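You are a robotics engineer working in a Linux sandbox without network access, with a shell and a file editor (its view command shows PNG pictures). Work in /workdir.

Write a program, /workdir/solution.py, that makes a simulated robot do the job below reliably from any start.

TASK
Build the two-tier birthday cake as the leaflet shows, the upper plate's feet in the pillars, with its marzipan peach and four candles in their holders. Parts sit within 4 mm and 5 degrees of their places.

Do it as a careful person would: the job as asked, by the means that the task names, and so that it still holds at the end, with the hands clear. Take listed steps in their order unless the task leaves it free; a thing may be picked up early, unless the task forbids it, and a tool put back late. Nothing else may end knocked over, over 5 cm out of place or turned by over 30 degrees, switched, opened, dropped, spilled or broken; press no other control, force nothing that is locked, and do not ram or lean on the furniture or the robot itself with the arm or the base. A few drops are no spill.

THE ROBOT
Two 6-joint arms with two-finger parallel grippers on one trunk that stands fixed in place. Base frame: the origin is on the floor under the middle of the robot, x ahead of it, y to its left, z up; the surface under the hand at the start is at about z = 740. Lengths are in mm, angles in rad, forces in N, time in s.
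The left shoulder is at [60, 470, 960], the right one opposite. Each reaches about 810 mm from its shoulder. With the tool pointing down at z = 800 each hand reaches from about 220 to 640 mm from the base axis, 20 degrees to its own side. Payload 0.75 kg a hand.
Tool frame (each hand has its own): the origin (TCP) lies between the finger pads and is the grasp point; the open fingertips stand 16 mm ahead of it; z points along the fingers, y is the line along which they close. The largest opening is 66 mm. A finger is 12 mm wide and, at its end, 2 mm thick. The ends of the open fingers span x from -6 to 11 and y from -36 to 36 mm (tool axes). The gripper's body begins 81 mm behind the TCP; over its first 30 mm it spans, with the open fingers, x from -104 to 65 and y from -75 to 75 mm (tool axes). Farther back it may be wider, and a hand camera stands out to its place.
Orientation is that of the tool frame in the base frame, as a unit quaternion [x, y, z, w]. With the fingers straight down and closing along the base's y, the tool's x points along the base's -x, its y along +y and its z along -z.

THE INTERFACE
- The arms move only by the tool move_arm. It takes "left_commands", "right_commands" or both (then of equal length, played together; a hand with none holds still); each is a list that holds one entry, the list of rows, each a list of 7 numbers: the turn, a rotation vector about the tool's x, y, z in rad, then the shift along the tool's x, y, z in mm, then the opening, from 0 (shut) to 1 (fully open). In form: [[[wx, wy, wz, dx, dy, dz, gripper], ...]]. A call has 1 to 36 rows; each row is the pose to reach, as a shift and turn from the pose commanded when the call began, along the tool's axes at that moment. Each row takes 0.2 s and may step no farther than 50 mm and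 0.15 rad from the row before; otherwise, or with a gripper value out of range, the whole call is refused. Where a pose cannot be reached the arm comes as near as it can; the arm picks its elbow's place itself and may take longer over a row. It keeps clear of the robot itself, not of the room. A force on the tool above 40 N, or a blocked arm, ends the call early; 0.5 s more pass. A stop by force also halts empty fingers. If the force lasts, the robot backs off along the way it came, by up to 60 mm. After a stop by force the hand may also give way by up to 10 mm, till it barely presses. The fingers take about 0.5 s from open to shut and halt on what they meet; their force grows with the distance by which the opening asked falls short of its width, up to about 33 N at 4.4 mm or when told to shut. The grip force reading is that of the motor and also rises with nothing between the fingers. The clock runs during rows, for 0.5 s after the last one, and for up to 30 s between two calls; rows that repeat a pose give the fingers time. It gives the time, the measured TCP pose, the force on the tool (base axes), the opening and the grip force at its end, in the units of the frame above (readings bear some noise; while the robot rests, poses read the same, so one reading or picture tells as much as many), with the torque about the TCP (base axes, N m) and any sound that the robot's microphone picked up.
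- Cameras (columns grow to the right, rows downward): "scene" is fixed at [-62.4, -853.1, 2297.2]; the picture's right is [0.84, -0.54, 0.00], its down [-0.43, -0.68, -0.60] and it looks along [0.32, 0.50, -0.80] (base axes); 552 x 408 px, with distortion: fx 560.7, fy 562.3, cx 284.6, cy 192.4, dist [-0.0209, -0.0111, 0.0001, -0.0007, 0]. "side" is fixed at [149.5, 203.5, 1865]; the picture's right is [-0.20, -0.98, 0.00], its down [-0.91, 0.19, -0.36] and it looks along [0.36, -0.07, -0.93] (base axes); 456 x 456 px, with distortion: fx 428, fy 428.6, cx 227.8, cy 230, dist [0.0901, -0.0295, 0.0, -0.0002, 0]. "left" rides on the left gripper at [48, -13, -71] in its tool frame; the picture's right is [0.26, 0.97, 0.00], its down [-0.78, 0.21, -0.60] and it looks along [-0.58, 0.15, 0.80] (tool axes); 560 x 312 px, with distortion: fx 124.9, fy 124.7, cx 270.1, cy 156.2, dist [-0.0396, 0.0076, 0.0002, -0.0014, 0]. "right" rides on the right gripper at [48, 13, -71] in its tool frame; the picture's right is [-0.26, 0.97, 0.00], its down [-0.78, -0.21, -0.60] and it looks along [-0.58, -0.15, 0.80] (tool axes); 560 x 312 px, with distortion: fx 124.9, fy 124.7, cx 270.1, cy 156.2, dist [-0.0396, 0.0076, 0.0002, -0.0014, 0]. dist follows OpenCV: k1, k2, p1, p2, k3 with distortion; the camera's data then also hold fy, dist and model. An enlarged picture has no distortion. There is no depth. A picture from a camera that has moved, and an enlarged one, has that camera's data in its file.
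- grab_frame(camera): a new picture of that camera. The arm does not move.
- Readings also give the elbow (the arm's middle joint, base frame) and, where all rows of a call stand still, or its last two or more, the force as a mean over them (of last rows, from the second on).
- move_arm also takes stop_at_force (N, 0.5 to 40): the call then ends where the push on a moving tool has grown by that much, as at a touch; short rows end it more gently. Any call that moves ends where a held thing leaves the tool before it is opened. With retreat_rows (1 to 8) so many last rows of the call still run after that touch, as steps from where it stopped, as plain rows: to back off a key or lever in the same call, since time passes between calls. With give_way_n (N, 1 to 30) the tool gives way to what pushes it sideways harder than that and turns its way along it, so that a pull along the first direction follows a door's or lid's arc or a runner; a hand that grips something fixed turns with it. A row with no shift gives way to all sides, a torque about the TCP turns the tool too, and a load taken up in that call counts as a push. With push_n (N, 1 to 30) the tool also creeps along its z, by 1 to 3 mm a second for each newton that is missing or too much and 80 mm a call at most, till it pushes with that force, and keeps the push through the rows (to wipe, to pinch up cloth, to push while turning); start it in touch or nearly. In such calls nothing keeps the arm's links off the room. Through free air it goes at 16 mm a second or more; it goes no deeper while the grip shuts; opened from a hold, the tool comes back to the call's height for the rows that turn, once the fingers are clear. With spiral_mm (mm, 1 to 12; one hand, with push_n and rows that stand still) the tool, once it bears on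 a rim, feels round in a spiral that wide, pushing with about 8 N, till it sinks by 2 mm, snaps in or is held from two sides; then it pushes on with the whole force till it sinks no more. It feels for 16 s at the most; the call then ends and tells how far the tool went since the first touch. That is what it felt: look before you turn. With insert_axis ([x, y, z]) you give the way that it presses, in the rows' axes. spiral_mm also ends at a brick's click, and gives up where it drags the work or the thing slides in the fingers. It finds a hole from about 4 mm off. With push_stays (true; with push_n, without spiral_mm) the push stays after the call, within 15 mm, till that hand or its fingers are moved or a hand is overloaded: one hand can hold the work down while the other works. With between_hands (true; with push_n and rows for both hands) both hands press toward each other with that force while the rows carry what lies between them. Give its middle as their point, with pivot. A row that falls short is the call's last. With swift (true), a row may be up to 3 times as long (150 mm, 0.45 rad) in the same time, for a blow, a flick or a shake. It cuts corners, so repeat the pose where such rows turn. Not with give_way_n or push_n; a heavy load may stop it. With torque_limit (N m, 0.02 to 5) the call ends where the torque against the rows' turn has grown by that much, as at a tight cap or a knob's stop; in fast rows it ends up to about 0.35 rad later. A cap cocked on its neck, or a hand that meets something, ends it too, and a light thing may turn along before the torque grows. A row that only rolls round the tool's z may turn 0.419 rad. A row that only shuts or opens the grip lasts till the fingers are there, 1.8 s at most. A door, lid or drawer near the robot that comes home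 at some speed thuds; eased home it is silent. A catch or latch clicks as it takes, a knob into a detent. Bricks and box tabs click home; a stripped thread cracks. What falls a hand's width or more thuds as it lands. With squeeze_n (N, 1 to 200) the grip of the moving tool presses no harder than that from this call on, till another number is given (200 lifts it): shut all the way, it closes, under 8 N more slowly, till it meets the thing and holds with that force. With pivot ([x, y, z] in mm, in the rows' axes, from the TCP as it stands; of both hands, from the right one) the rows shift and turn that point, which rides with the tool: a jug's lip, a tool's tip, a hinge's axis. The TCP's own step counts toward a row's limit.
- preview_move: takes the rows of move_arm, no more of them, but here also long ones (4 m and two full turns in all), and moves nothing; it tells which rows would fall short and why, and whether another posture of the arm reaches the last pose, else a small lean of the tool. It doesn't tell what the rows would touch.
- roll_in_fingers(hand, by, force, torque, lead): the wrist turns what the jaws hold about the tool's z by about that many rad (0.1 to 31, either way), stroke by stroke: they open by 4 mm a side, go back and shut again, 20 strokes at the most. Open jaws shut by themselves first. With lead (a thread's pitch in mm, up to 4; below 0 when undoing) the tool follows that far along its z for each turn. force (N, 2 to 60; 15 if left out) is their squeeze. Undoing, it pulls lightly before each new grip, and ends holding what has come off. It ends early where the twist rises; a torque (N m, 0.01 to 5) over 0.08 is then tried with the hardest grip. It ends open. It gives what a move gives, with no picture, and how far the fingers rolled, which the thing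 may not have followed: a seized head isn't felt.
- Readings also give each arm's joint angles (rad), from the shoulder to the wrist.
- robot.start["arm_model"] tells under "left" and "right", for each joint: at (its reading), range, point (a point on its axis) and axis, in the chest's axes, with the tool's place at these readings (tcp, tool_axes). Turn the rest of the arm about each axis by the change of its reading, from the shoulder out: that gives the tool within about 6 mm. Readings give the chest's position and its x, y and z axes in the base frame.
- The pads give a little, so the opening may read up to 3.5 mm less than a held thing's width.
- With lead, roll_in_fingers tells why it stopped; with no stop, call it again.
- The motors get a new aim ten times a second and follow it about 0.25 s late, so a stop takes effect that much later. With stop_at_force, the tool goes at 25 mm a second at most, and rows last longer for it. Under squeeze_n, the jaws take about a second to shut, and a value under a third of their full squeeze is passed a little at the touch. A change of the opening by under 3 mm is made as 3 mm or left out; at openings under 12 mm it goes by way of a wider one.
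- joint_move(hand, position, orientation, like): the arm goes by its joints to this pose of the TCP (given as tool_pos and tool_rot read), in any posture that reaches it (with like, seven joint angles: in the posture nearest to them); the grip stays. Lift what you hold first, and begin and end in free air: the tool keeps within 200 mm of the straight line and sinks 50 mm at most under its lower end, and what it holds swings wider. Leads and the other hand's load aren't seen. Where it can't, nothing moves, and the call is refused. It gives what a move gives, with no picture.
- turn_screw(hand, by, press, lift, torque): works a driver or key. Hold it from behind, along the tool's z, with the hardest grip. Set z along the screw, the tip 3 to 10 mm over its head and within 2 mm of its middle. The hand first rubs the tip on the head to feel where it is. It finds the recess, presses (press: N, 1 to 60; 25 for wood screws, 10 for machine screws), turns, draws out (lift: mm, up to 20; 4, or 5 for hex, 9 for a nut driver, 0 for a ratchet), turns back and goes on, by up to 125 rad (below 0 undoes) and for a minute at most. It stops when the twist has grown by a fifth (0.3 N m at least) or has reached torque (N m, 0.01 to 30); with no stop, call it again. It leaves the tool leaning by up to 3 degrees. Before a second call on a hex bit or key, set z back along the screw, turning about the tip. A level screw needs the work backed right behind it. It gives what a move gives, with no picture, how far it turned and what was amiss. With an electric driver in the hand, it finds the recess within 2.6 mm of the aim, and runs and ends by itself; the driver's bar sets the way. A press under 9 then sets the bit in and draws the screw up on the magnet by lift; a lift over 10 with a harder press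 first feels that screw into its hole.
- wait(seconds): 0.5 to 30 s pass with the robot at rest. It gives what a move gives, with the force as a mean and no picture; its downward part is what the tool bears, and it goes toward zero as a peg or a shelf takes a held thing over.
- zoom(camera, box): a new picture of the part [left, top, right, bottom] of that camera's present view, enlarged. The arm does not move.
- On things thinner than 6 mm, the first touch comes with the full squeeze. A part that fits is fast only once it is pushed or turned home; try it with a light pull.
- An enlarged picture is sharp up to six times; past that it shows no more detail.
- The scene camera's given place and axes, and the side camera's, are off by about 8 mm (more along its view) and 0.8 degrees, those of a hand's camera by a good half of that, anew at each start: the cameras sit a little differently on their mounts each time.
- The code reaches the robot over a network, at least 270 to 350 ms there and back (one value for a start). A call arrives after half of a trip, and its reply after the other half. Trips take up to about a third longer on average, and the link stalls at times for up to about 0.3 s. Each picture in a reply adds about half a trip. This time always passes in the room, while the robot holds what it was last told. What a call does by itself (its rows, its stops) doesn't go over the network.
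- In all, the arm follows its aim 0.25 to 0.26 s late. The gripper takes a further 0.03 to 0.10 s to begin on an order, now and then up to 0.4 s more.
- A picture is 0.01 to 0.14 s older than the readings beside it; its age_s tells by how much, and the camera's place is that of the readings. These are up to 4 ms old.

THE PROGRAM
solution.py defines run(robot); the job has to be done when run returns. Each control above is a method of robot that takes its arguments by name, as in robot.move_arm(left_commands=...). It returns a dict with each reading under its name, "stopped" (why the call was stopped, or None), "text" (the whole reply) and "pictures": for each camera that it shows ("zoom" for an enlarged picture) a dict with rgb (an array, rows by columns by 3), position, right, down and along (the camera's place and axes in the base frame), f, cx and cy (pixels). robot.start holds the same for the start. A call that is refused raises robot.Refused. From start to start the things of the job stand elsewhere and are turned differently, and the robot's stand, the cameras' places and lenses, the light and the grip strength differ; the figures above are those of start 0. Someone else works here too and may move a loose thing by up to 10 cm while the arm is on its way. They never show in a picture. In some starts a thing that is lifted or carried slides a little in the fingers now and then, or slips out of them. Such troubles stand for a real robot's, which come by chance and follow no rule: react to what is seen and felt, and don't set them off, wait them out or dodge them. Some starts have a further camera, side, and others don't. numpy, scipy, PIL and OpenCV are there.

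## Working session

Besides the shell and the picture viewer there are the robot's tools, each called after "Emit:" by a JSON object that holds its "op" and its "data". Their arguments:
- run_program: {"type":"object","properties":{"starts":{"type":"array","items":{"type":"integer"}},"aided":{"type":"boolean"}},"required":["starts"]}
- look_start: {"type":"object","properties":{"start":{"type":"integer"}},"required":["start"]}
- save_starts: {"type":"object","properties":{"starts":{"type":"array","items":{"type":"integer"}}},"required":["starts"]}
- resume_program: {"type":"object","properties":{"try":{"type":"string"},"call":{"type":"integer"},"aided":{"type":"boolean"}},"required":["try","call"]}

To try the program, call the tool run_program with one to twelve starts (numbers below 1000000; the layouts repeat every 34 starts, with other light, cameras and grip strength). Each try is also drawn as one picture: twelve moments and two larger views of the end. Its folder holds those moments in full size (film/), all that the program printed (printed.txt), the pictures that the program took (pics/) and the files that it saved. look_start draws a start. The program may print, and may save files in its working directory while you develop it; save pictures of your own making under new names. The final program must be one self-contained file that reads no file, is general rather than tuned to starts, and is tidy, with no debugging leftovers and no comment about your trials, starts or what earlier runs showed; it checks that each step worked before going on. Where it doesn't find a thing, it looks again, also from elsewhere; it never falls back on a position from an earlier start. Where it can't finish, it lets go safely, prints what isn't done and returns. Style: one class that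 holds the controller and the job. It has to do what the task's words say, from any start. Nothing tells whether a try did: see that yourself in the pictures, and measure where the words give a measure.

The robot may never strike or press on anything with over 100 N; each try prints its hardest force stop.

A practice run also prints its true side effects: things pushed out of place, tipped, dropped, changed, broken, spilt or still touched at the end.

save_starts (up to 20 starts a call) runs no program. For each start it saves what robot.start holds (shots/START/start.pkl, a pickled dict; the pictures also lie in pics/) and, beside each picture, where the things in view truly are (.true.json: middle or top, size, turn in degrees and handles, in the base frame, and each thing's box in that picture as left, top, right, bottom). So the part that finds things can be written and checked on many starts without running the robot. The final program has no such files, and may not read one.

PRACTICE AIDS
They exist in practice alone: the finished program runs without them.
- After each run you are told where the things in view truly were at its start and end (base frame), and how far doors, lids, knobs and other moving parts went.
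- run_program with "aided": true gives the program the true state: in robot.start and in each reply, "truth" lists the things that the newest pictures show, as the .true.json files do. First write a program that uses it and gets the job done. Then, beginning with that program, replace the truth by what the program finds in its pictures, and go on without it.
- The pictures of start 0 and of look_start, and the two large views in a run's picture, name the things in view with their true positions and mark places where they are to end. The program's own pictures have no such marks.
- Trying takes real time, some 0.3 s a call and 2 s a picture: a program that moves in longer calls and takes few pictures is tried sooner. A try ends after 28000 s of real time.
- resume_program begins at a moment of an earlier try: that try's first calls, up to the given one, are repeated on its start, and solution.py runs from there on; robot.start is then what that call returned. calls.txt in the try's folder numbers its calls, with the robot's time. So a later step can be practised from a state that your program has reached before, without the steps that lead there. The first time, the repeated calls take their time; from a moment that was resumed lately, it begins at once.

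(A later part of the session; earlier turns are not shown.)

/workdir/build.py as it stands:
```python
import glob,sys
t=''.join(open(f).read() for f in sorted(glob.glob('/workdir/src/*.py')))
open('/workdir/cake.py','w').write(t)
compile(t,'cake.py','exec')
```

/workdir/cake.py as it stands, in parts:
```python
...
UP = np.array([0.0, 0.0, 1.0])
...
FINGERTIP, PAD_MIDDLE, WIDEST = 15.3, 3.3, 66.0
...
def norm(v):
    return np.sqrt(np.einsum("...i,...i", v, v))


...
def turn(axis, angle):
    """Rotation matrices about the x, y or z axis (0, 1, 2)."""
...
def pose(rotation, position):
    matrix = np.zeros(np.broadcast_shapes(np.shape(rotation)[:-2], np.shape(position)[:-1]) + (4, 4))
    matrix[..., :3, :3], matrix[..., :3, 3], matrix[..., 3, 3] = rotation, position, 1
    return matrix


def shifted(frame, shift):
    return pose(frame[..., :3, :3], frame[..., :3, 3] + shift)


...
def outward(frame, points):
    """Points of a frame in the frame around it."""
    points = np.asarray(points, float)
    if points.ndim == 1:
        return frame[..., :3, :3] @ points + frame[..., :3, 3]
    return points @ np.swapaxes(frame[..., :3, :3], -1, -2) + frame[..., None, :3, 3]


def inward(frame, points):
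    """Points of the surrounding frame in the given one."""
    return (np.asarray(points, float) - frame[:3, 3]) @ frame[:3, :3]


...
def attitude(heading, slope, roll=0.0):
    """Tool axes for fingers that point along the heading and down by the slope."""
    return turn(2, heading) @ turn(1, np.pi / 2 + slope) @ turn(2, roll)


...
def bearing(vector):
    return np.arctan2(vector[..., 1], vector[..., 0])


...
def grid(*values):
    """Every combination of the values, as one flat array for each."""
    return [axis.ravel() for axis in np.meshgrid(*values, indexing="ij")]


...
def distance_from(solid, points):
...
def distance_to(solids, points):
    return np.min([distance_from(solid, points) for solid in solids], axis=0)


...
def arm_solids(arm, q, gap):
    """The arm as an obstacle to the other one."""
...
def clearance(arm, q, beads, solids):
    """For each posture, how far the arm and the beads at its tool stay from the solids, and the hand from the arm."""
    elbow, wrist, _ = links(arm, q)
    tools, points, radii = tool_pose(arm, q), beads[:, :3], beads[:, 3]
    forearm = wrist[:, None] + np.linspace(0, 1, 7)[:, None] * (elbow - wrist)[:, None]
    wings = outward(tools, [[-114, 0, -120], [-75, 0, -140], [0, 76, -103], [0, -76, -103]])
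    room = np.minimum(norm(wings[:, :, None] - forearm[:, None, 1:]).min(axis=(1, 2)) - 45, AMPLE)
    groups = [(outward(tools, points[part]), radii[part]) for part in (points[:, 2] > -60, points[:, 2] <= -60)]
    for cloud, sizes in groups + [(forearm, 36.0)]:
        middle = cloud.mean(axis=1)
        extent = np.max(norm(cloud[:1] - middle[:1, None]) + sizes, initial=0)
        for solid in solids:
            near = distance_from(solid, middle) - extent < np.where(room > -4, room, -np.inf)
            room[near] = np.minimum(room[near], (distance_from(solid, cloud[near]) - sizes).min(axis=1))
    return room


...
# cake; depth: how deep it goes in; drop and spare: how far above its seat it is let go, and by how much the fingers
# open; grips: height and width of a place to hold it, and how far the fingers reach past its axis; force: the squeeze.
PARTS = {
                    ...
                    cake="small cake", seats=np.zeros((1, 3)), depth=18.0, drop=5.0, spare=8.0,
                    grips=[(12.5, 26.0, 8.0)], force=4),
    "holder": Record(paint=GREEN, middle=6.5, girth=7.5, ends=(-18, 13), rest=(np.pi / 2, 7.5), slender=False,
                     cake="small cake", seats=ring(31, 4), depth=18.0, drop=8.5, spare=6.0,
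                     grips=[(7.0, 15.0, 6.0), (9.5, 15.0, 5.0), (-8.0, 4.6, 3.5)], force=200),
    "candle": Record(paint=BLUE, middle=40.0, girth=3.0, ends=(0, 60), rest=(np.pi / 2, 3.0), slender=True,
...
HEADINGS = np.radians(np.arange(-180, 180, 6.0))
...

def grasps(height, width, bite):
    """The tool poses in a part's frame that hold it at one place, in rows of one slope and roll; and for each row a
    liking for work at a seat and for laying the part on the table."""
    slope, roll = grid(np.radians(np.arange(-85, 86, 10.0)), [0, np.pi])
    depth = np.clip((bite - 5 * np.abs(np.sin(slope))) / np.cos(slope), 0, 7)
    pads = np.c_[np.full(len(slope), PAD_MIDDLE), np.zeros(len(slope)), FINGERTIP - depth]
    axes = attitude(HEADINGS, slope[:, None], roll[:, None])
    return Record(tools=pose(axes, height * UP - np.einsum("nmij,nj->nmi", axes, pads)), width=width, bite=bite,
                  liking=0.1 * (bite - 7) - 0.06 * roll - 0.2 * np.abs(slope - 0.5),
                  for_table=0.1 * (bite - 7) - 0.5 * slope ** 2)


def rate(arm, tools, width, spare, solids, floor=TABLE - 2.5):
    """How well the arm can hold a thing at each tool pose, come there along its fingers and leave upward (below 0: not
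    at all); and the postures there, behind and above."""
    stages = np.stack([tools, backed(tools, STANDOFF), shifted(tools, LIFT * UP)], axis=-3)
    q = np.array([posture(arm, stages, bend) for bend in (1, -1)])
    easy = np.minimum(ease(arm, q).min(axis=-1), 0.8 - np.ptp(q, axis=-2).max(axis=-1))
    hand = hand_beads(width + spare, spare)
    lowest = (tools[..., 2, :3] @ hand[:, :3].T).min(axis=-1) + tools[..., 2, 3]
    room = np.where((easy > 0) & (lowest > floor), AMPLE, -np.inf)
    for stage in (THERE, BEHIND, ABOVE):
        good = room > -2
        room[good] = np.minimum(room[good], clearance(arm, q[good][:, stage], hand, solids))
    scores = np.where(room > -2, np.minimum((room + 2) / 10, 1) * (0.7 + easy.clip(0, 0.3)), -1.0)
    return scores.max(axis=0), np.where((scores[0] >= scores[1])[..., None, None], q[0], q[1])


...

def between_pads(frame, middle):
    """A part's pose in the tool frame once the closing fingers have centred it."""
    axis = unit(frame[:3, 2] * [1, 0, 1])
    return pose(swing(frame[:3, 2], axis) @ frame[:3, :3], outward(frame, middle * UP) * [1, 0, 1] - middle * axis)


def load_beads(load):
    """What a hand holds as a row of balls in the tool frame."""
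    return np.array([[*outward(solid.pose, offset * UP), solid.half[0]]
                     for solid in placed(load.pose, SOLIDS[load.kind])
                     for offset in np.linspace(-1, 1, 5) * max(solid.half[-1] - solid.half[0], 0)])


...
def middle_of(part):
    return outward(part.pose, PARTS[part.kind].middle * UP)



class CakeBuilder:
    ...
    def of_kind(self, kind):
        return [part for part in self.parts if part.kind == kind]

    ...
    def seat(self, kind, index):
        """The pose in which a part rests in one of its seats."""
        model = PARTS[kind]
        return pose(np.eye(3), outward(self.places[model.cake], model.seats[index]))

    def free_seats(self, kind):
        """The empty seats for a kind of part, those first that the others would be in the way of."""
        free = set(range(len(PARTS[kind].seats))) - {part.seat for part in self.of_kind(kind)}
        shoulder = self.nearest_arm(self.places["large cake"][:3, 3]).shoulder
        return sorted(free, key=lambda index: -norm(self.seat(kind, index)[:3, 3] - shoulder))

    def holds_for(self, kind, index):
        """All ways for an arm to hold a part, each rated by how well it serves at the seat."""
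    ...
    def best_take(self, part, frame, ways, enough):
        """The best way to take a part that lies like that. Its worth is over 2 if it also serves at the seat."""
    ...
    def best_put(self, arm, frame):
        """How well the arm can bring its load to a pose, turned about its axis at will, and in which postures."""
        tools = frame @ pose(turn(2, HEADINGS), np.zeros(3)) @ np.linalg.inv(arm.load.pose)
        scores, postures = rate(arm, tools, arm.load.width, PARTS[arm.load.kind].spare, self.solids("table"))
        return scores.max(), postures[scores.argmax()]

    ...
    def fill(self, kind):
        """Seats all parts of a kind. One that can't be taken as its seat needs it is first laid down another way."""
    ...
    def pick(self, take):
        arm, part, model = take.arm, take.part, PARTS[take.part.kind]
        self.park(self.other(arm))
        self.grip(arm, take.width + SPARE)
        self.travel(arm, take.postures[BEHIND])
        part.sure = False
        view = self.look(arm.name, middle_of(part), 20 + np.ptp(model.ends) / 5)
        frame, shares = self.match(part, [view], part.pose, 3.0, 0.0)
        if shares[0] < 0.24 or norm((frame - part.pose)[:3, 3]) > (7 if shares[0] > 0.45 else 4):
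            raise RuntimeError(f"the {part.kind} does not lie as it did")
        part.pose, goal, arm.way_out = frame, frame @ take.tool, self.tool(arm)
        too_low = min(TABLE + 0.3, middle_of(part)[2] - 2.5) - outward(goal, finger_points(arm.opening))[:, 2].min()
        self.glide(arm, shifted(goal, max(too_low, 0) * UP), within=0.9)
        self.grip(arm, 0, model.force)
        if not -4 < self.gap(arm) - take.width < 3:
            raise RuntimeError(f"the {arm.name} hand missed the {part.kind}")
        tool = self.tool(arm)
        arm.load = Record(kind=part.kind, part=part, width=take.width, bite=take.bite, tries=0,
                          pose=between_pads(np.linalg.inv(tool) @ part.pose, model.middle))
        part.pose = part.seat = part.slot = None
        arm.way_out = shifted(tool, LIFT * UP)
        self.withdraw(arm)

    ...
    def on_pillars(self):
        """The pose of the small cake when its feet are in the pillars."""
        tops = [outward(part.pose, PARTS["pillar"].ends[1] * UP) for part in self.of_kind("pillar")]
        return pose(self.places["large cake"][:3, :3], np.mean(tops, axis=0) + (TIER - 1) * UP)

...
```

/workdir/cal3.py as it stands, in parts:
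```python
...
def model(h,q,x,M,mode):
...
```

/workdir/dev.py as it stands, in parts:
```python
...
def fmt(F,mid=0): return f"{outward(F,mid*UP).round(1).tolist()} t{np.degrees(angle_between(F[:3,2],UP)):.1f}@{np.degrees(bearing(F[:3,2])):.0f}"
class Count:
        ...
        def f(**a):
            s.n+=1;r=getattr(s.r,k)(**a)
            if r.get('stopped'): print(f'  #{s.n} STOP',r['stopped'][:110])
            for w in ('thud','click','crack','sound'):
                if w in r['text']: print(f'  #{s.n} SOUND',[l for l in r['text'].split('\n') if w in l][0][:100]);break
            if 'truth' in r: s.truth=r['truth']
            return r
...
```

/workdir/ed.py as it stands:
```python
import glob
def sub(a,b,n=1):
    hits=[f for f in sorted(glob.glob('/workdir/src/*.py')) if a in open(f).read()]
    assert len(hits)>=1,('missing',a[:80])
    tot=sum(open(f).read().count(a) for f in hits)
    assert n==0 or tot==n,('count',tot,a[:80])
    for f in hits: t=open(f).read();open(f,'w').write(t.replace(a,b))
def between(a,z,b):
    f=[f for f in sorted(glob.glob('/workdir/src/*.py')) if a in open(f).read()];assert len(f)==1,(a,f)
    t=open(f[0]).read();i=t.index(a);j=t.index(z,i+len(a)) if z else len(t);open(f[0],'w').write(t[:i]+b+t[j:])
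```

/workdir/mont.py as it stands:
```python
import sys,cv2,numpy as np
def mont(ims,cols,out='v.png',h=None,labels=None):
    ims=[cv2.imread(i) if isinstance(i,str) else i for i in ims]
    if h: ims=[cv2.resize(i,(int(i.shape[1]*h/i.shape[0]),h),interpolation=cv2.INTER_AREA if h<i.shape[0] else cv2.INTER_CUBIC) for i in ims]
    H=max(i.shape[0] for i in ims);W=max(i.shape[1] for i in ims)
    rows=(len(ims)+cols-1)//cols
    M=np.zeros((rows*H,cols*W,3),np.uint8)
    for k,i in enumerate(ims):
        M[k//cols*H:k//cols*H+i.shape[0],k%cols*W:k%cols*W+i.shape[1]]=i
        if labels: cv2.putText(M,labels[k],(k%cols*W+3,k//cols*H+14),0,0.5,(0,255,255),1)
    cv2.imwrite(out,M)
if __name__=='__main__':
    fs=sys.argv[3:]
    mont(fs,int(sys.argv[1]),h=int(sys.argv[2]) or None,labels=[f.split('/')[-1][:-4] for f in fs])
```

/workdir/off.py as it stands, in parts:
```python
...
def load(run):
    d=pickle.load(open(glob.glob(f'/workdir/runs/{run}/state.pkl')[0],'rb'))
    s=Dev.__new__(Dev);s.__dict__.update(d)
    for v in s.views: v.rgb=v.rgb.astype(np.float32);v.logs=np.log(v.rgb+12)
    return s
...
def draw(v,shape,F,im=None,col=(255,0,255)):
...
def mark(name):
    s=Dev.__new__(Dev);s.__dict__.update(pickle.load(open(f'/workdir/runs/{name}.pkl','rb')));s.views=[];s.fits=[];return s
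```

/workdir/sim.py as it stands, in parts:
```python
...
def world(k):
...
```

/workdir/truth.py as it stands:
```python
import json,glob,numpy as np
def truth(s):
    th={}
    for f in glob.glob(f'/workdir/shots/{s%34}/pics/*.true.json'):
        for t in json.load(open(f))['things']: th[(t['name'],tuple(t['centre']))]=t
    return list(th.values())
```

Emit:
{"op": "run_program", "data": {"starts": [59,60,43,49,55,47]}}

```text
start 59: the program ran to its end; ended at 1392 s after 1067 calls; force stops 0; side effects: none; picture: runs/044_start59/film.png
truly, at the start (base frame, mm): cake pillar middle [509.0, 262.0, 803.0], turned -97.0 degrees; cake pillar middle [504.0, 212.0, 803.0], turned -97.0 degrees; cake pillar middle [559.0, 256.0, 803.0], turned -97.0 degrees; cake pillar middle [553.0, 206.0, 803.0], turned -97.0 degrees; small cake middle [629.0, 398.0, 804.0], turned -87.0 degrees; candle holder middle [474.0, -139.0, 748.0], turned -4.0 degrees; birthday candle middle [559.0, -163.0, 776.0], turned -90.0 degrees; candle holder middle [539.0, -126.0, 748.0], turned 101.0 degrees; birthday candle middle [559.0, -208.0, 776.0], turned -90.0 degrees; candle holder middle [420.0, -58.0, 748.0], turned -148.0 degrees; birthday candle middle [559.0, -253.0, 776.0], turned -90.0 degrees; candle holder middle [499.0, -413.0, 748.0], turned -166.0 degrees; birthday candle middle [559.0, -298.0, 776.0], turned -90.0 degrees; marzipan peach middle [705.0, -277.0, 755.0], turned -101.0 degrees; candle block middle [534.0, -250.0, 753.0], turned -90.0 degrees; large cake middle [579.0, 30.0, 781.0], turned -90.0 degrees
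truly, at the end (base frame, mm): cake pillar middle [621.0, 72.0, 815.0], turned -55.0 degrees; cake pillar middle [536.0, -13.0, 815.0], turned -67.0 degrees; cake pillar middle [621.0, -13.0, 815.0], turned -55.0 degrees; cake pillar middle [536.0, 72.0, 815.0], turned -85.0 degrees; small cake middle [579.0, 29.0, 891.0], turned -90.0 degrees; candle holder middle [579.0, 60.0, 917.0], turned -54.0 degrees; birthday candle middle [572.0, -164.0, 776.0], turned -93.0 degrees; candle holder middle [539.0, -126.0, 748.0], turned 101.0 degrees; birthday candle middle [571.0, -209.0, 776.0], turned -93.0 degrees; candle holder middle [610.0, 29.0, 917.0], turned -51.0 degrees; birthday candle middle [572.0, -255.0, 776.0], turned -106.0 degrees; candle holder middle [579.0, -2.0, 917.0], turned 179.0 degrees; birthday candle middle [569.0, -299.0, 776.0], turned -92.0 degrees; marzipan peach middle [578.0, 29.0, 923.0], turned 167.0 degrees; large cake middle [579.0, 30.0, 781.0], turned -90.0 degrees; pillar block middle [530.0, 234.0, 760.0], turned -96.0 degrees
#974 v154 SETBACK RuntimeError('no holder is within reach') ['fill', 'fetch']
 #989 v156 SETBACK RuntimeError('no holder is within reach') ['fill', 'fetch']
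 #999 v158 SETBACK RuntimeError('no holder is within reach') ['fill', 'fetch']
 #1009 v160 SETBACK RuntimeError('no holder is within reach') ['fill', 'fetch']
 #1018 v162 SETBACK RuntimeError('no holder is within reach') ['fill', 'fetch']
 #1028 v164 SETBACK RuntimeError('no holder is within reach') ['fill', 'fetch']
 #1040 v166 SETBACK RuntimeError('no holder is within reach') ['fill', 'fetch']
 #1049 v168 SETBACK RuntimeError('no holder is within reach') ['fill', 'fetch']
 #1058 v170 SETBACK RuntimeError('no holder is within reach') ['fill', 'fetch']
 #1067 v172 SETBACK RuntimeError('no holder is within reach') ['fill', 'fetch']

start 60: the program ran to its end; ended at 1348 s after 1053 calls; force stops 0; side effects: none; picture: runs/044_start60/film.png
truly, at the start (base frame, mm): cake pillar middle [460.0, 241.0, 803.0], turned -59.0 degrees; cake pillar middle [485.0, 198.0, 803.0], turned -59.0 degrees; cake pillar middle [503.0, 266.0, 803.0], turned -59.0 degrees; cake pillar middle [528.0, 223.0, 803.0], turned -59.0 degrees; small cake middle [561.0, 407.0, 804.0], turned -84.0 degrees; candle holder middle [602.0, -194.0, 748.0], turned -3.0 degrees; birthday candle middle [543.0, -130.0, 776.0], turned -90.0 degrees; candle holder middle [571.0, -283.0, 748.0], turned 1.0 degrees; birthday candle middle [543.0, -175.0, 776.0], turned -90.0 degrees; candle holder middle [415.0, -282.0, 748.0], turned 90.0 degrees; birthday candle middle [542.0, -220.0, 776.0], turned -90.0 degrees; candle holder middle [661.0, -293.0, 748.0], turned 52.0 degrees; birthday candle middle [542.0, -265.0, 776.0], turned -90.0 degrees; marzipan peach middle [413.0, -136.0, 749.0], turned -55.0 degrees; pillar block middle [494.0, 232.0, 760.0], turned -59.0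 degrees; large cake middle [579.0, 30.0, 781.0], turned -90.0 degrees
truly, at the end (base frame, mm): cake pillar middle [536.0, -12.0, 815.0], turned -39.0 degrees; cake pillar middle [536.0, 73.0, 815.0], turned -43.0 degrees; cake pillar middle [621.0, -13.0, 815.0], turned -41.0 degrees; cake pillar middle [621.0, 73.0, 815.0], turned -41.0 degrees; small cake middle [580.0, 31.0, 891.0], turned -90.0 degrees; candle holder middle [580.0, -1.0, 917.0], turned 155.0 degrees; birthday candle middle [543.0, -130.0, 776.0], turned -90.0 degrees; candle holder middle [571.0, -283.0, 748.0], turned 1.0 degrees; birthday candle middle [543.0, -175.0, 776.0], turned -90.0 degrees; candle holder middle [611.0, 31.0, 917.0], turned 44.0 degrees; birthday candle middle [542.0, -220.0, 776.0], turned -90.0 degrees; candle holder middle [579.0, 62.0, 917.0], turned -5.0 degrees; birthday candle middle [542.0, -265.0, 776.0], turned -90.0 degrees; marzipan peach middle [580.0, 31.0, 923.0], turned 170.0 degrees; large cake middle [579.0, 30.0, 781.0], turned -90.0 degrees; candle block middle [517.0, -217.0, 753.0], turned -90.0 degrees
#959 v146 SETBACK RuntimeError('no holder is within reach') ['fill', 'fetch']
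 #974 v148 SETBACK RuntimeError('no holder is within reach') ['fill', 'fetch']
 #985 v150 SETBACK RuntimeError('no holder is within reach') ['fill', 'fetch']
 #995 v152 SETBACK RuntimeError('no holder is within reach') ['fill', 'fetch']
 #1006 v154 SETBACK RuntimeError('no holder is within reach') ['fill', 'fetch']
 #1017 v156 SETBACK RuntimeError('no holder is within reach') ['fill', 'fetch']
 #1026 v158 SETBACK RuntimeError('no holder is within reach') ['fill', 'fetch']
 #1035 v160 SETBACK RuntimeError('no holder is within reach') ['fill', 'fetch']
 #1044 v162 SETBACK RuntimeError('no holder is within reach') ['fill', 'fetch']
 #1053 v164 SETBACK RuntimeError('no holder is within reach') ['fill', 'fetch']

start 43: the program ran to its end; ended at 1569 s after 1206 calls; force stops 0; side effects: none; picture: runs/044_start43/film.png
truly, at the start (base frame, mm): cake pillar middle [444.0, 308.0, 803.0], turned -69.0 degrees; cake pillar middle [462.0, 262.0, 803.0], turned -69.0 degrees; cake pillar middle [490.0, 326.0, 803.0], turned -69.0 degrees; cake pillar middle [508.0, 279.0, 803.0], turned -69.0 degrees; small cake middle [591.0, 474.0, 804.0], turned -79.0 degrees; candle holder middle [528.0, -306.0, 763.0], turned 36.0 degrees; birthday candle middle [530.0, -140.0, 776.0], turned -99.0 degrees; candle holder middle [588.0, -136.0, 748.0], turned -54.0 degrees; birthday candle middle [523.0, -184.0, 776.0], turned -99.0 degrees; candle holder middle [389.0, 2.0, 748.0], turned -117.0 degrees; birthday candle middle [517.0, -229.0, 776.0], turned -99.0 degrees; candle holder middle [537.0, -57.0, 748.0], turned -5.0 degrees; birthday candle middle [510.0, -273.0, 776.0], turned -99.0 degrees; marzipan peach middle [376.0, -315.0, 749.0],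 turned -89.0 degrees; pillar block middle [476.0, 294.0, 760.0], turned -69.0 degrees; large cake middle [529.0, 80.0, 781.0], turned -90.0 degrees
truly, at the end (base frame, mm): cake pillar middle [571.0, 122.0, 815.0], turned -27.0 degrees; cake pillar middle [486.0, 38.0, 815.0], turned -77.0 degrees; cake pillar middle [571.0, 37.0, 815.0], turned -41.0 degrees; cake pillar middle [487.0, 122.0, 815.0], turned -73.0 degrees; small cake middle [529.0, 79.0, 891.0], turned -91.0 degrees; candle holder middle [498.0, 79.0, 917.0], turned -5.0 degrees; birthday candle middle [560.0, 79.0, 952.0], turned -67.0 degrees; candle holder middle [529.0, 110.0, 917.0], turned 19.0 degrees; birthday candle middle [529.0, 49.0, 952.0], turned -70.0 degrees; candle holder middle [560.0, 79.0, 917.0], turned -4.0 degrees; birthday candle middle [530.0, 110.0, 952.0], turned -35.0 degrees; candle holder middle [529.0, 48.0, 917.0], turned 145.0 degrees; birthday candle middle [497.0, 79.0, 952.0], turned -162.0 degrees; marzipan peach middle [529.0, 79.0, 923.0], turned -117.0 degrees; pillar block middle [473.0, 295.0, 760.0], turned -68.0 degrees; candle block middle [491.0, -222.0, 753.0], turned -99.0 degrees
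The cake is built.

start 49: the program ran to its end; ended at 1585 s after 1229 calls; force stops 0; side effects: none; picture: runs/044_start49/film.png
truly, at the start (base frame, mm): cake pillar middle [418.0, 304.0, 803.0], turned -83.0 degrees; cake pillar middle [425.0, 255.0, 803.0], turned -83.0 degrees; cake pillar middle [468.0, 311.0, 803.0], turned -83.0 degrees; cake pillar middle [474.0, 261.0, 803.0], turned -83.0 degrees; small cake middle [562.0, 446.0, 804.0], turned -76.0 degrees; candle holder middle [569.0, -248.0, 763.0], turned -39.0 degrees; birthday candle middle [599.0, -98.0, 776.0], turned -73.0 degrees; candle holder middle [573.0, -372.0, 748.0], turned 16.0 degrees; birthday candle middle [612.0, -141.0, 776.0], turned -73.0 degrees; candle holder middle [416.0, -47.0, 748.0], turned 173.0 degrees; birthday candle middle [626.0, -184.0, 776.0], turned -73.0 degrees; candle holder middle [471.0, -81.0, 748.0], turned 16.0 degrees; birthday candle middle [639.0, -227.0, 776.0], turned -73.0 degrees; marzipan peach middle [478.0, -277.0, 749.0], turned -79.0 degrees; peach wedge middle [523.0, -705.0, 751.0], turned 0.0 degrees; peach wedge middle [523.0, -760.0, 751.0], turned 4.0 degrees
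truly, at the end (base frame, mm): cake pillar middle [537.0, 38.0, 815.0], turned -54.0 degrees; cake pillar middle [537.0, 123.0, 815.0], turned -59.0 degrees; cake pillar middle [622.0, 38.0, 815.0], turned -48.0 degrees; cake pillar middle [622.0, 123.0, 815.0], turned -54.0 degrees; small cake middle [580.0, 81.0, 891.0], turned -90.0 degrees; candle holder middle [549.0, 81.0, 917.0], turned -26.0 degrees; birthday candle middle [549.0, 81.0, 952.0], turned -62.0 degrees; candle holder middle [580.0, 112.0, 917.0], turned -8.0 degrees; birthday candle middle [580.0, 112.0, 952.0], turned -66.0 degrees; candle holder middle [611.0, 82.0, 917.0], turned 113.0 degrees; birthday candle middle [580.0, 50.0, 952.0], turned -11.0 degrees; candle holder middle [580.0, 50.0, 917.0], turned 141.0 degrees; birthday candle middle [611.0, 81.0, 952.0], turned -40.0 degrees; marzipan peach middle [580.0, 81.0, 923.0], turned 62.0 degrees; pillar block middle [445.0, 283.0, 760.0], turned -82.0 degrees; wooden riser middle [563.0, 447.0, 763.0], turned -76.0 degrees
The cake is built.

start 55: the program ran to its end; ended at 1863 s after 1427 calls; force stops 0; side effects: none; picture: runs/044_start55/film.png
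truly, at the start (base frame, mm): cake pillar middle [447.0, 313.0, 803.0], turned -80.0 degrees; cake pillar middle [456.0, 263.0, 803.0], turned -80.0 degrees; cake pillar middle [497.0, 321.0, 803.0], turned -80.0 degrees; cake pillar middle [505.0, 272.0, 803.0], turned -80.0 degrees; small cake middle [525.0, 452.0, 804.0], turned -96.0 degrees; candle holder middle [435.0, -56.0, 748.0], turned 99.0 degrees; birthday candle middle [506.0, -110.0, 776.0], turned -91.0 degrees; candle holder middle [367.0, -64.0, 748.0], turned 23.0 degrees; birthday candle middle [505.0, -155.0, 776.0], turned -91.0 degrees; candle holder middle [616.0, -142.0, 748.0], turned 119.0 degrees; birthday candle middle [505.0, -200.0, 776.0], turned -91.0 degrees; candle holder middle [577.0, -220.0, 748.0], turned -84.0 degrees; birthday candle middle [504.0, -245.0, 776.0], turned -91.0 degrees; marzipan peach middle [413.0, -139.0, 761.0], turned 176.0 degrees; candle block middle [480.0, -198.0, 753.0], turned -91.0 degrees; large cake middle [529.0, 80.0, 781.0], turned -90.0 degrees
truly, at the end (base frame, mm): cake pillar middle [487.0, 123.0, 815.0], turned -91.0 degrees; cake pillar middle [572.0, 37.0, 815.0], turned -161.0 degrees; cake pillar middle [487.0, 37.0, 815.0], turned -83.0 degrees; cake pillar middle [572.0, 123.0, 815.0], turned -92.0 degrees; small cake middle [531.0, 80.0, 891.0], turned -90.0 degrees; candle holder middle [500.0, 81.0, 917.0], turned 112.0 degrees; birthday candle middle [562.0, 80.0, 952.0], turned -23.0 degrees; candle holder middle [561.0, 80.0, 917.0], turned -35.0 degrees; birthday candle middle [531.0, 48.0, 952.0], turned -59.0 degrees; candle holder middle [531.0, 111.0, 917.0], turned 21.0 degrees; birthday candle middle [531.0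, 111.0, 952.0], turned -45.0 degrees; candle holder middle [531.0, 49.0, 917.0], turned 163.0 degrees; birthday candle middle [500.0, 81.0, 952.0], turned -162.0 degrees; marzipan peach middle [531.0, 80.0, 923.0], turned 113.0 degrees; pillar block middle [476.0, 293.0, 760.0], turned -81.0 degrees; wooden riser middle [527.0, 451.0, 763.0], turned -95.0 degrees
The cake is built.

start 47: the program ran to its end; ended at 2000 s after 1539 calls; force stops 0; side effects: none; picture: runs/044_start47/film.png
truly, at the start (base frame, mm): cake pillar middle [533.0, 293.0, 803.0], turned -102.0 degrees; cake pillar middle [523.0, 244.0, 803.0], turned -102.0 degrees; cake pillar middle [582.0, 282.0, 803.0], turned -102.0 degrees; cake pillar middle [572.0, 233.0, 803.0], turned -102.0 degrees; small cake middle [599.0, 428.0, 804.0], turned -91.0 degrees; candle holder middle [643.0, -231.0, 748.0], turned 145.0 degrees; birthday candle middle [569.0, -138.0, 776.0], turned -92.0 degrees; candle holder middle [527.0, -414.0, 748.0], turned 98.0 degrees; birthday candle middle [567.0, -183.0, 776.0], turned -92.0 degrees; candle holder middle [562.0, -422.0, 748.0], turned 116.0 degrees; birthday candle middle [565.0, -228.0, 776.0], turned -92.0 degrees; candle holder middle [457.0, -389.0, 748.0], turned 93.0 degrees; birthday candle middle [564.0, -273.0, 776.0], turned -92.0 degrees; marzipan peach middle [386.0, -246.0, 749.0], turned 137.0 degrees; large cake middle [579.0, 30.0, 781.0], turned -90.0 degrees; candle block middle [541.0, -224.0, 753.0], turned -92.0 degrees
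truly, at the end (base frame, mm): cake pillar middle [622.0, -13.0, 815.0], turned -47.0 degrees; cake pillar middle [537.0, -13.0, 815.0], turned -86.0 degrees; cake pillar middle [622.0, 72.0, 815.0], turned -105.0 degrees; cake pillar middle [537.0, 72.0, 815.0], turned -118.0 degrees; small cake middle [580.0, 29.0, 891.0], turned -90.0 degrees; candle holder middle [549.0, 28.0, 917.0], turned 53.0 degrees; birthday candle middle [611.0, 30.0, 952.0], turned -40.0 degrees; candle holder middle [580.0, -2.0, 917.0], turned -173.0 degrees; birthday candle middle [580.0, -2.0, 952.0], turned -76.0 degrees; candle holder middle [611.0, 30.0, 917.0], turned 40.0 degrees; birthday candle middle [580.0, 60.0, 952.0], turned -48.0 degrees; candle holder middle [580.0, 60.0, 917.0], turned 41.0 degrees; birthday candle middle [549.0, 28.0, 952.0], turned -57.0 degrees; marzipan peach middle [580.0, 30.0, 923.0], turned 141.0 degrees; pillar block middle [552.0, 263.0, 760.0], turned -102.0 degrees; wooden riser middle [602.0, 428.0, 763.0], turned -92.0 degrees
#294 v63 SETBACK RuntimeError('the pillar does not go into its seat') ['fill', 'insert']
 #352 v71 SETBACK RuntimeError('the pillar does not go into its seat') ['fill', 'insert']
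 #486 v92 SETBACK RuntimeError('the pillar does not go into its seat') ['fill', 'insert']
 The cake is built.
```

```bash
cd /workdir && for r in 59 60; do grep "PICK\|surveyed\|study holder\|  at.*\| gap" runs/044_start$r/log.txt | grep -A2 "PICK holder\|PICK peach\|surveyed" | grep -v "^--\|pillar" | sed 's/ v[0-9]* / /; s/  */ /g' | cut -c1-150; done; cat > t1.py <<'E'
from off import *
ims=[];lab=[]
for r in (59,60):
    s=load(f'044_start{r}')
    p=[p for p in s.of_kind('holder') if p.seat is None][0];print(fmt(p.pose,6.5),inward(s.places['candle block'],middle_of(p)),s.places['candle block'][:3,3],np.degrees(bearing(s.places['candle block'][:3,0])),s.places['leaflet'][:3,3],np.degrees(bearing(s.places['leaflet'][:3,0])))
    for kind,ids,F,F0,tag in s.fits:
        if tag=='study' and norm((F-p.pose)[:3,3])<.01:
            for j in ids[:2]: ims.append(draw(s.views[j],OUTLINES[kind],F));lab.append(f'{r} v{j}')
            break
    v=[v for v in s.views if v.tag=='find_block'][-1];ims.append(draw(v,OUTLINES['candle block'],s.places['candle block']));lab.append('block')
mont(ims,3,h=290,labels=lab)
E
python3 t1.py
```

```text
#251 at [ 0.3 0.5 -0. ] 0.3
#622 PICK peach right [699.6, -278.2, 753.6] t111.7@172 worth 3.76 w26.0 slope 53 inpart 15 head -5 camup False
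#642 at [-0.7 1.9 -0.9] 0.4
#648 gap 24.5 2.9
#689 PICK holder left [417.7, -51.3, 747.8] t89.3@123 worth 3.45 w15.0 slope 41 inpart 45 head -79 camup False
#703 at [0. 0.2 0.5] 0.1
#709 gap 13.3 22.5
#729 PICK holder left [374.0, -1.0, 745.5] t90.0@49 worth 3.59 w15.0 slope 71 inpart 15 head -94 camup False
#736 at [0.2 0.6 0.2] 0.2
#745 gap 13.9 22.1
#790 PICK holder right [498.8, -405.9, 748.7] t90.6@104 worth 4.39 w15.0 slope 57 inpart 25 head -38 camup False
#807 at [-0.2 1.4 2.4] 0.2
#813 gap 13.3 22.5
#859 PICK holder right [475.7, -149.2, 748.4] t89.2@-94 worth 0.56 w4.6 slope 41 inpart -5 head -11 camup False
#877 at [0.1 1.9 1.3] 0.5
#884 gap 3.1 22.0
#918 PICK holder left [386.0, 9.7, 745.8] t89.9@137 worth 4.39 w15.0 slope 64 inpart 25 head -23 camup False
#928 at [-0.6 0.3 -0.5] 0.2
#935 gap 13.9 21.6
#236 at [-0.3 0. -0.2] 0.3
#613 PICK peach right [404.9, -136.8, 752.3] t72.1@-141 worth 4.58 w26.0 slope 67 inpart 25 head 107 camup False
#629 at [ 0.5 -0.3 0.5] 0.3
#636 gap 24.4 4.3
#676 PICK holder right [423.6, -277.6, 747.4] t90.6@0 worth 0.90 w15.0 slope 71 inpart -5 head -76 camup False
#694 at [-0.5 1.1 0.7] 0.2
#700 gap 13.6 23.4
#733 PICK holder left [380.7, 8.1, 747.3] t90.6@137 worth 3.68 w15.0 slope 60 inpart 25 head -13 camup False
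#742 at [-0.2 -0.3 1.1] 0.3
#749 gap 13.9 23.0
#791 PICK holder right [600.9, -197.3, 748.3] t90.0@-93 worth 4.15 w15.0 slope 75 inpart 15 head 84 camup False
#809 at [-0.7 -0.5 -0.2] 0.2
#817 gap 14.2 22.8
#854 PICK holder right [668.2, -292.4, 748.0] t89.8@-38 worth 0.77 w15.0 slope 64 inpart -15 head 16 camup False
#867 at [0.4 0.3 1. ] 0.1
#873 gap 13.3 23.0
#908 PICK holder left [327.6, 4.2, 747.8] t89.8@-0 worth 4.29 w15.0 slope 71 inpart 15 head -141 camup False
#918 at [ 0.3 -0.4 0.8] 0.4
#924 gap 13.9 23.1
[550.6, -125.7, 748.6] t89.3@11 [-126.42   14.5   -17.37] [ 536.1  -252.14  766.  ] -89.98391653224066 [ 730.53 -176.92  740.  ] -0.33968442815910094
[570.7, -286.1, 748.3] t89.0@-88 [ 73.07  54.78 -17.73] [ 516.39 -212.67  766.  ] -90.33572839925334 [ 704.2  -141.56  740.  ] 0.5410317881026232
```

View /workdir/v.png

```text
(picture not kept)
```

```bash
cd /workdir && cat sim.py && head -5 summ.txt && cat > t1.py <<'E'
from off import *
ms=sorted(int(f.split('/m')[-1][:-4]) for f in glob.glob('runs/044_start59/m*.pkl'));print(ms)
for m,kind in ((622,'peach'),(859,'holder')):
    s=mark(f'044_start59/m{m}')
    idx=s.free_seats(kind)[0];ways=s.holds_for(kind,idx)
    enough=max(w.at_seat.max(initial=0) for w in ways)*0.75
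    t=max([s.best_take(p,p.pose,ways,enough) for p in s.of_kind(kind) if p.pose is not None and p.seat is None],key=lambda t:t.worth)
    pts=np.vstack([outward(c.pose,np.outer(np.linspace(20,62,9),UP)) for c in s.of_kind('candle')])
    print(kind,t.worth,[round(distance_to(arm_solids(t.arm,q,t.width+9),pts).min(),1) for q in t.postures])
E
python3 t1.py
```

```text
from off import *
from truth import truth
def world(k):
    T=truth(k);P={'table':pose(np.eye(3),[0,0,740]),'stand':pose(np.eye(3),[0,0,740])}
    g=lambda n:[t for t in T if t['name']==n]
    for n,z in (('large cake',822),('small cake',833),('pillar block',780),('candle block',766)):
        if g(n): t=g(n)[0];P[n]=pose(turn(2,R(t['yaw'])),[*t['centre'][:2],z])
    if 'pillar block' not in P: P['pillar block']=pose(turn(2,R(g('cake pillar')[0]['yaw'])),[*np.mean([t['centre'][:2] for t in g('cake pillar')],0),780])
    if 'candle block' not in P:
        C=g('birthday candle');A=turn(2,R(C[0]['yaw']));P['candle block']=pose(A,np.r_[np.mean([t['centre'][:2] for t in C],0),766]+A@[20.5,-25,0])
    P['room']=pose(np.eye(3),P['large cake'][:3,3])
    return P,T
== 0 True [ -62.4 -853.1 2297.2] 560.7 (408, 552, 3) [ 149.5  203.5 1865. ] 124.9 (312, 560, 3) [314.8, 162.9, 1092.7] [340.5, -95.3, 981.8] [0.2, -0.2, 960.1] [60.0, 470.0, 0.0]
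    birthday candle [6.0, 6.0, 60.0] 523,-86,776 y-85 t0
    cake pillar [21.0, 21.0, 114.0] 474,350,803 y-91 t0 | 473,300,803 y-91 t0 | 524,349,803 y-91 t0 | 523,299,803 y-91 t0
    candle block [230.0, 90.0, 26.0] 506,-175,753 y-85 t0
    candle holder [15.0, 15.0, 31.0] 516,-359,748 y93 t90 | 598,-310,748 y-40 t90 | 440,-15,748 y86 t90 | 658,-225,748 y80 t90
[235, 314, 377, 440, 501, 622, 689, 790, 859, 974, 989, 999, 1009, 1018, 1028, 1040, 1049, 1058, 1067]
peach 3.763176154344942 [np.float64(-18.3), np.float64(-8.0), np.float64(-8.3)]
holder 0.5634842581118212 [np.float64(74.7), np.float64(104.7), np.float64(74.5)]
```

```bash
cd /workdir && cat truth.py && cat > e1.py <<'E'
from ed import *
sub('''    """For each posture, how far the arm and the beads at its tool stay from the solids, and the hand from the arm."""''',
'''    """For each posture, how far the arm and the beads at its tool stay from the solids, and the hand from the arm.
    The beads count as larger toward a solid that is thin enough to pass between them."""''')
sub('''            near = distance_from(solid, middle) - extent < np.where(room > -4, room, -np.inf)
            room[near] = np.minimum(room[near], (distance_from(solid, cloud[near]) - sizes).min(axis=1))
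''','''            swell = max(15 - solid.half[0], 0) * np.minimum(sizes / 5, 1) ** 2
            near = distance_from(solid, middle) - extent - np.max(swell) < np.where(room > -4, room, -np.inf)
            room[near] = np.minimum(room[near], (distance_from(solid, cloud[near]) - sizes - swell).min(axis=1))
''')
between('def grasps(','def rate(','''def grasps(height, width, bite, skew=0.0):
    """The tool poses in a part's frame that hold it at one place, in rows of one slope and roll; and for each row a
    liking for work at a seat and for laying the part on the table."""
    slope, roll = grid(np.radians(np.arange(-85, 86, 10.0)), [0, np.pi])
    if skew:
        slope, roll = grid([0.0], np.unique([skew, -skew, np.pi - skew, skew - np.pi]))
    depth = np.clip((bite - 5 * np.abs(np.sin(slope))) / np.cos(slope), 0, 7)
    pads = np.c_[np.full(len(slope), PAD_MIDDLE), np.zeros(len(slope)), FINGERTIP - depth]
    axes = attitude(HEADINGS, slope[:, None], roll[:, None])
    return Record(tools=pose(axes, height * UP - np.einsum("nmij,nj->nmi", axes, pads)), width=width, bite=bite,
                  liking=0.1 * (bite - 7) - 0.06 * roll - 0.2 * np.abs(slope - 0.5),
                  for_table=0.1 * (bite - 7) - 0.5 * slope ** 2 - 0.1 * skew)


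''')
between('def between_pads(','def load_beads(','')
sub('''                          pose=between_pads(np.linalg.inv(tool) @ part.pose, model.middle))''',
'''                          pose=shifted(np.linalg.inv(take.tool), inward(tool, goal[:3, 3]) * [1, 0, 1]))''')
sub('grips=[(12.5, 26.0, 8.0)], force=4','grips=[(12.5, 26.0, 8.0), (12.5, 26.0, 7.0, 0.6)], force=4')
sub('grips=[(7.0, 15.0, 6.0), (9.5, 15.0, 5.0), (-8.0, 4.6, 3.5)], force=200','''grips=[(7.0, 15.0, 6.0), (9.5, 15.0, 5.0), (-8.0, 4.6, 3.5), (-2.5, 31.0, 5.5, np.pi / 2)],
                     force=200''')
sub('''# open; grips: height and width of a place to hold it, and how far the fingers reach past its axis; force: the squeeze.''',
'''# open; grips: height and width of a place to hold it, how far the fingers reach past its axis and, if they do not shut
# square to that, their skew; force: the squeeze in N.''')
E
python3 e1.py && python3 build.py
```

```text
import json,glob,numpy as np
def truth(s):
    th={}
    for f in glob.glob(f'/workdir/shots/{s%34}/pics/*.true.json'):
        for t in json.load(open(f))['things']: th[(t['name'],tuple(t['centre']))]=t
    return list(th.values())
```

```bash
cd /workdir && cat > plan.py <<'E'
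from sim import *
class Fake(CakeBuilder):
    def joints(s,arm,p=None): return arm.command
    def gap(s,arm): return arm.load.width if arm.load else s.w if arm.opening==0 else arm.opening
    def grip(s,arm,o,f=0): arm.opening=o
    def relax(s,arm): pass
    def step(s,arm,q,learn=True): arm.command=q
    def travel(s,arm,q): arm.command=q
    def look(s,*a): pass
    def watch(s,*a): pass
    def match(s,part,v,g,*a): return g,np.ones(2)
    def study(s,part): part.sure=True
    def sight_seat(s,*a): return 0,0
    def sight_load(s,arm,*a): return arm.load.pose,np.ones(2)
    def both_views(s,*a): pass
    def pick(s,t): s.w=t.width;s.out+=f' {t.part.kind[:2]}{t.arm.name[0].upper()}{t.worth:.1f}'+(f'w{t.width:.0f}' if t.width in(4.6,31) else '');super().pick(t)
    def insert(s,arm,i,Q):
        sc=s.best_put(arm,shifted(s.seat(arm.load.kind,i),PARTS[arm.load.kind].drop*UP))[0];s.out+='' if sc>.7 else f'({sc:.1f})';super().insert(arm,i,Q)
def fake(k):
    s=Fake.__new__(Fake);s.__dict__.update(pickle.load(open('/workdir/runs/044_start59/m235.pkl','rb')));s.out=''
    P,T=world(k);P['riser']=P['small cake'];P['leaflet']=pose(np.eye(3),P['candle block'][:3,3]+[190,73,-26]);s.places=P
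    for n,b in BLOCKS.items():
        for p in s.of_kind(b.kind): p.pose=P[n]@pose(np.eye(3),b.places[p.slot])
    for kind,n,mid in(('holder','candle holder',-2.5),('peach','marzipan peach',4)):
        L=[t for t in T if t['name']==n]
        for i,p in enumerate(s.of_kind(kind)):
            if i<len(L): t=L[i];A=turn(2,R(t['yaw']-90))@turn(1,R(t.get('tilt',90)));p.pose=pose(A,t['centre']-mid*A[:,2])
            else: p.pose=pose(turn(1,1.57),[300,-100*i,748]);s.out+=' ?'
    return s
if __name__=='__main__':
  for k in map(int,sys.argv[1:]):
    s=fake(k);t0=time.time()
    try:
        s.fill('pillar');s.places['small cake']=s.on_pillars()
        for kind in STEPS[2:]: s.fill(kind)
    except RuntimeError as e: s.out+=f' FAIL {e}'
    print(k,s.out,round(time.time()-t0),flush=True)
E
python3 -c "
from truth import *
print([t for t in truth(25) if 'holder' in t['name']][0])"; (timeout 560 python3 plan.py 25 $(seq 0 15) > p1.txt 2>&1 &) ; timeout 560 python3 plan.py 26 $(seq 16 24) $(seq 27 33) > p2.txt 2>&1; sleep 10; cat p1.txt p2.txt
```

```text
{'name': 'candle holder', 'centre': [474.0, -139.0, 748.0], 'size': [15.0, 15.0, 31.0], 'yaw': -4.0, 'tilt': 90, 'foot_top_z': [740.0, 755.0]}
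Traceback (most recent call last):
  File "/workdir/plan.py", line 32, in <module>
    s=fake(k);t0=time.time()
  File "/workdir/plan.py", line 21, in fake
    P,T=world(k);P['riser']=P['small cake'];P['leaflet']=pose(np.eye(3),P['candle block'][:3,3]+[190,73,-26]);s.places=P
        ~~~~~^^^
  File "/workdir/sim.py", line 11, in world
    P['room']=pose(np.eye(3),P['large cake'][:3,3])
                             ~^^^^^^^^^^^^^^
KeyError: 'large cake'
```

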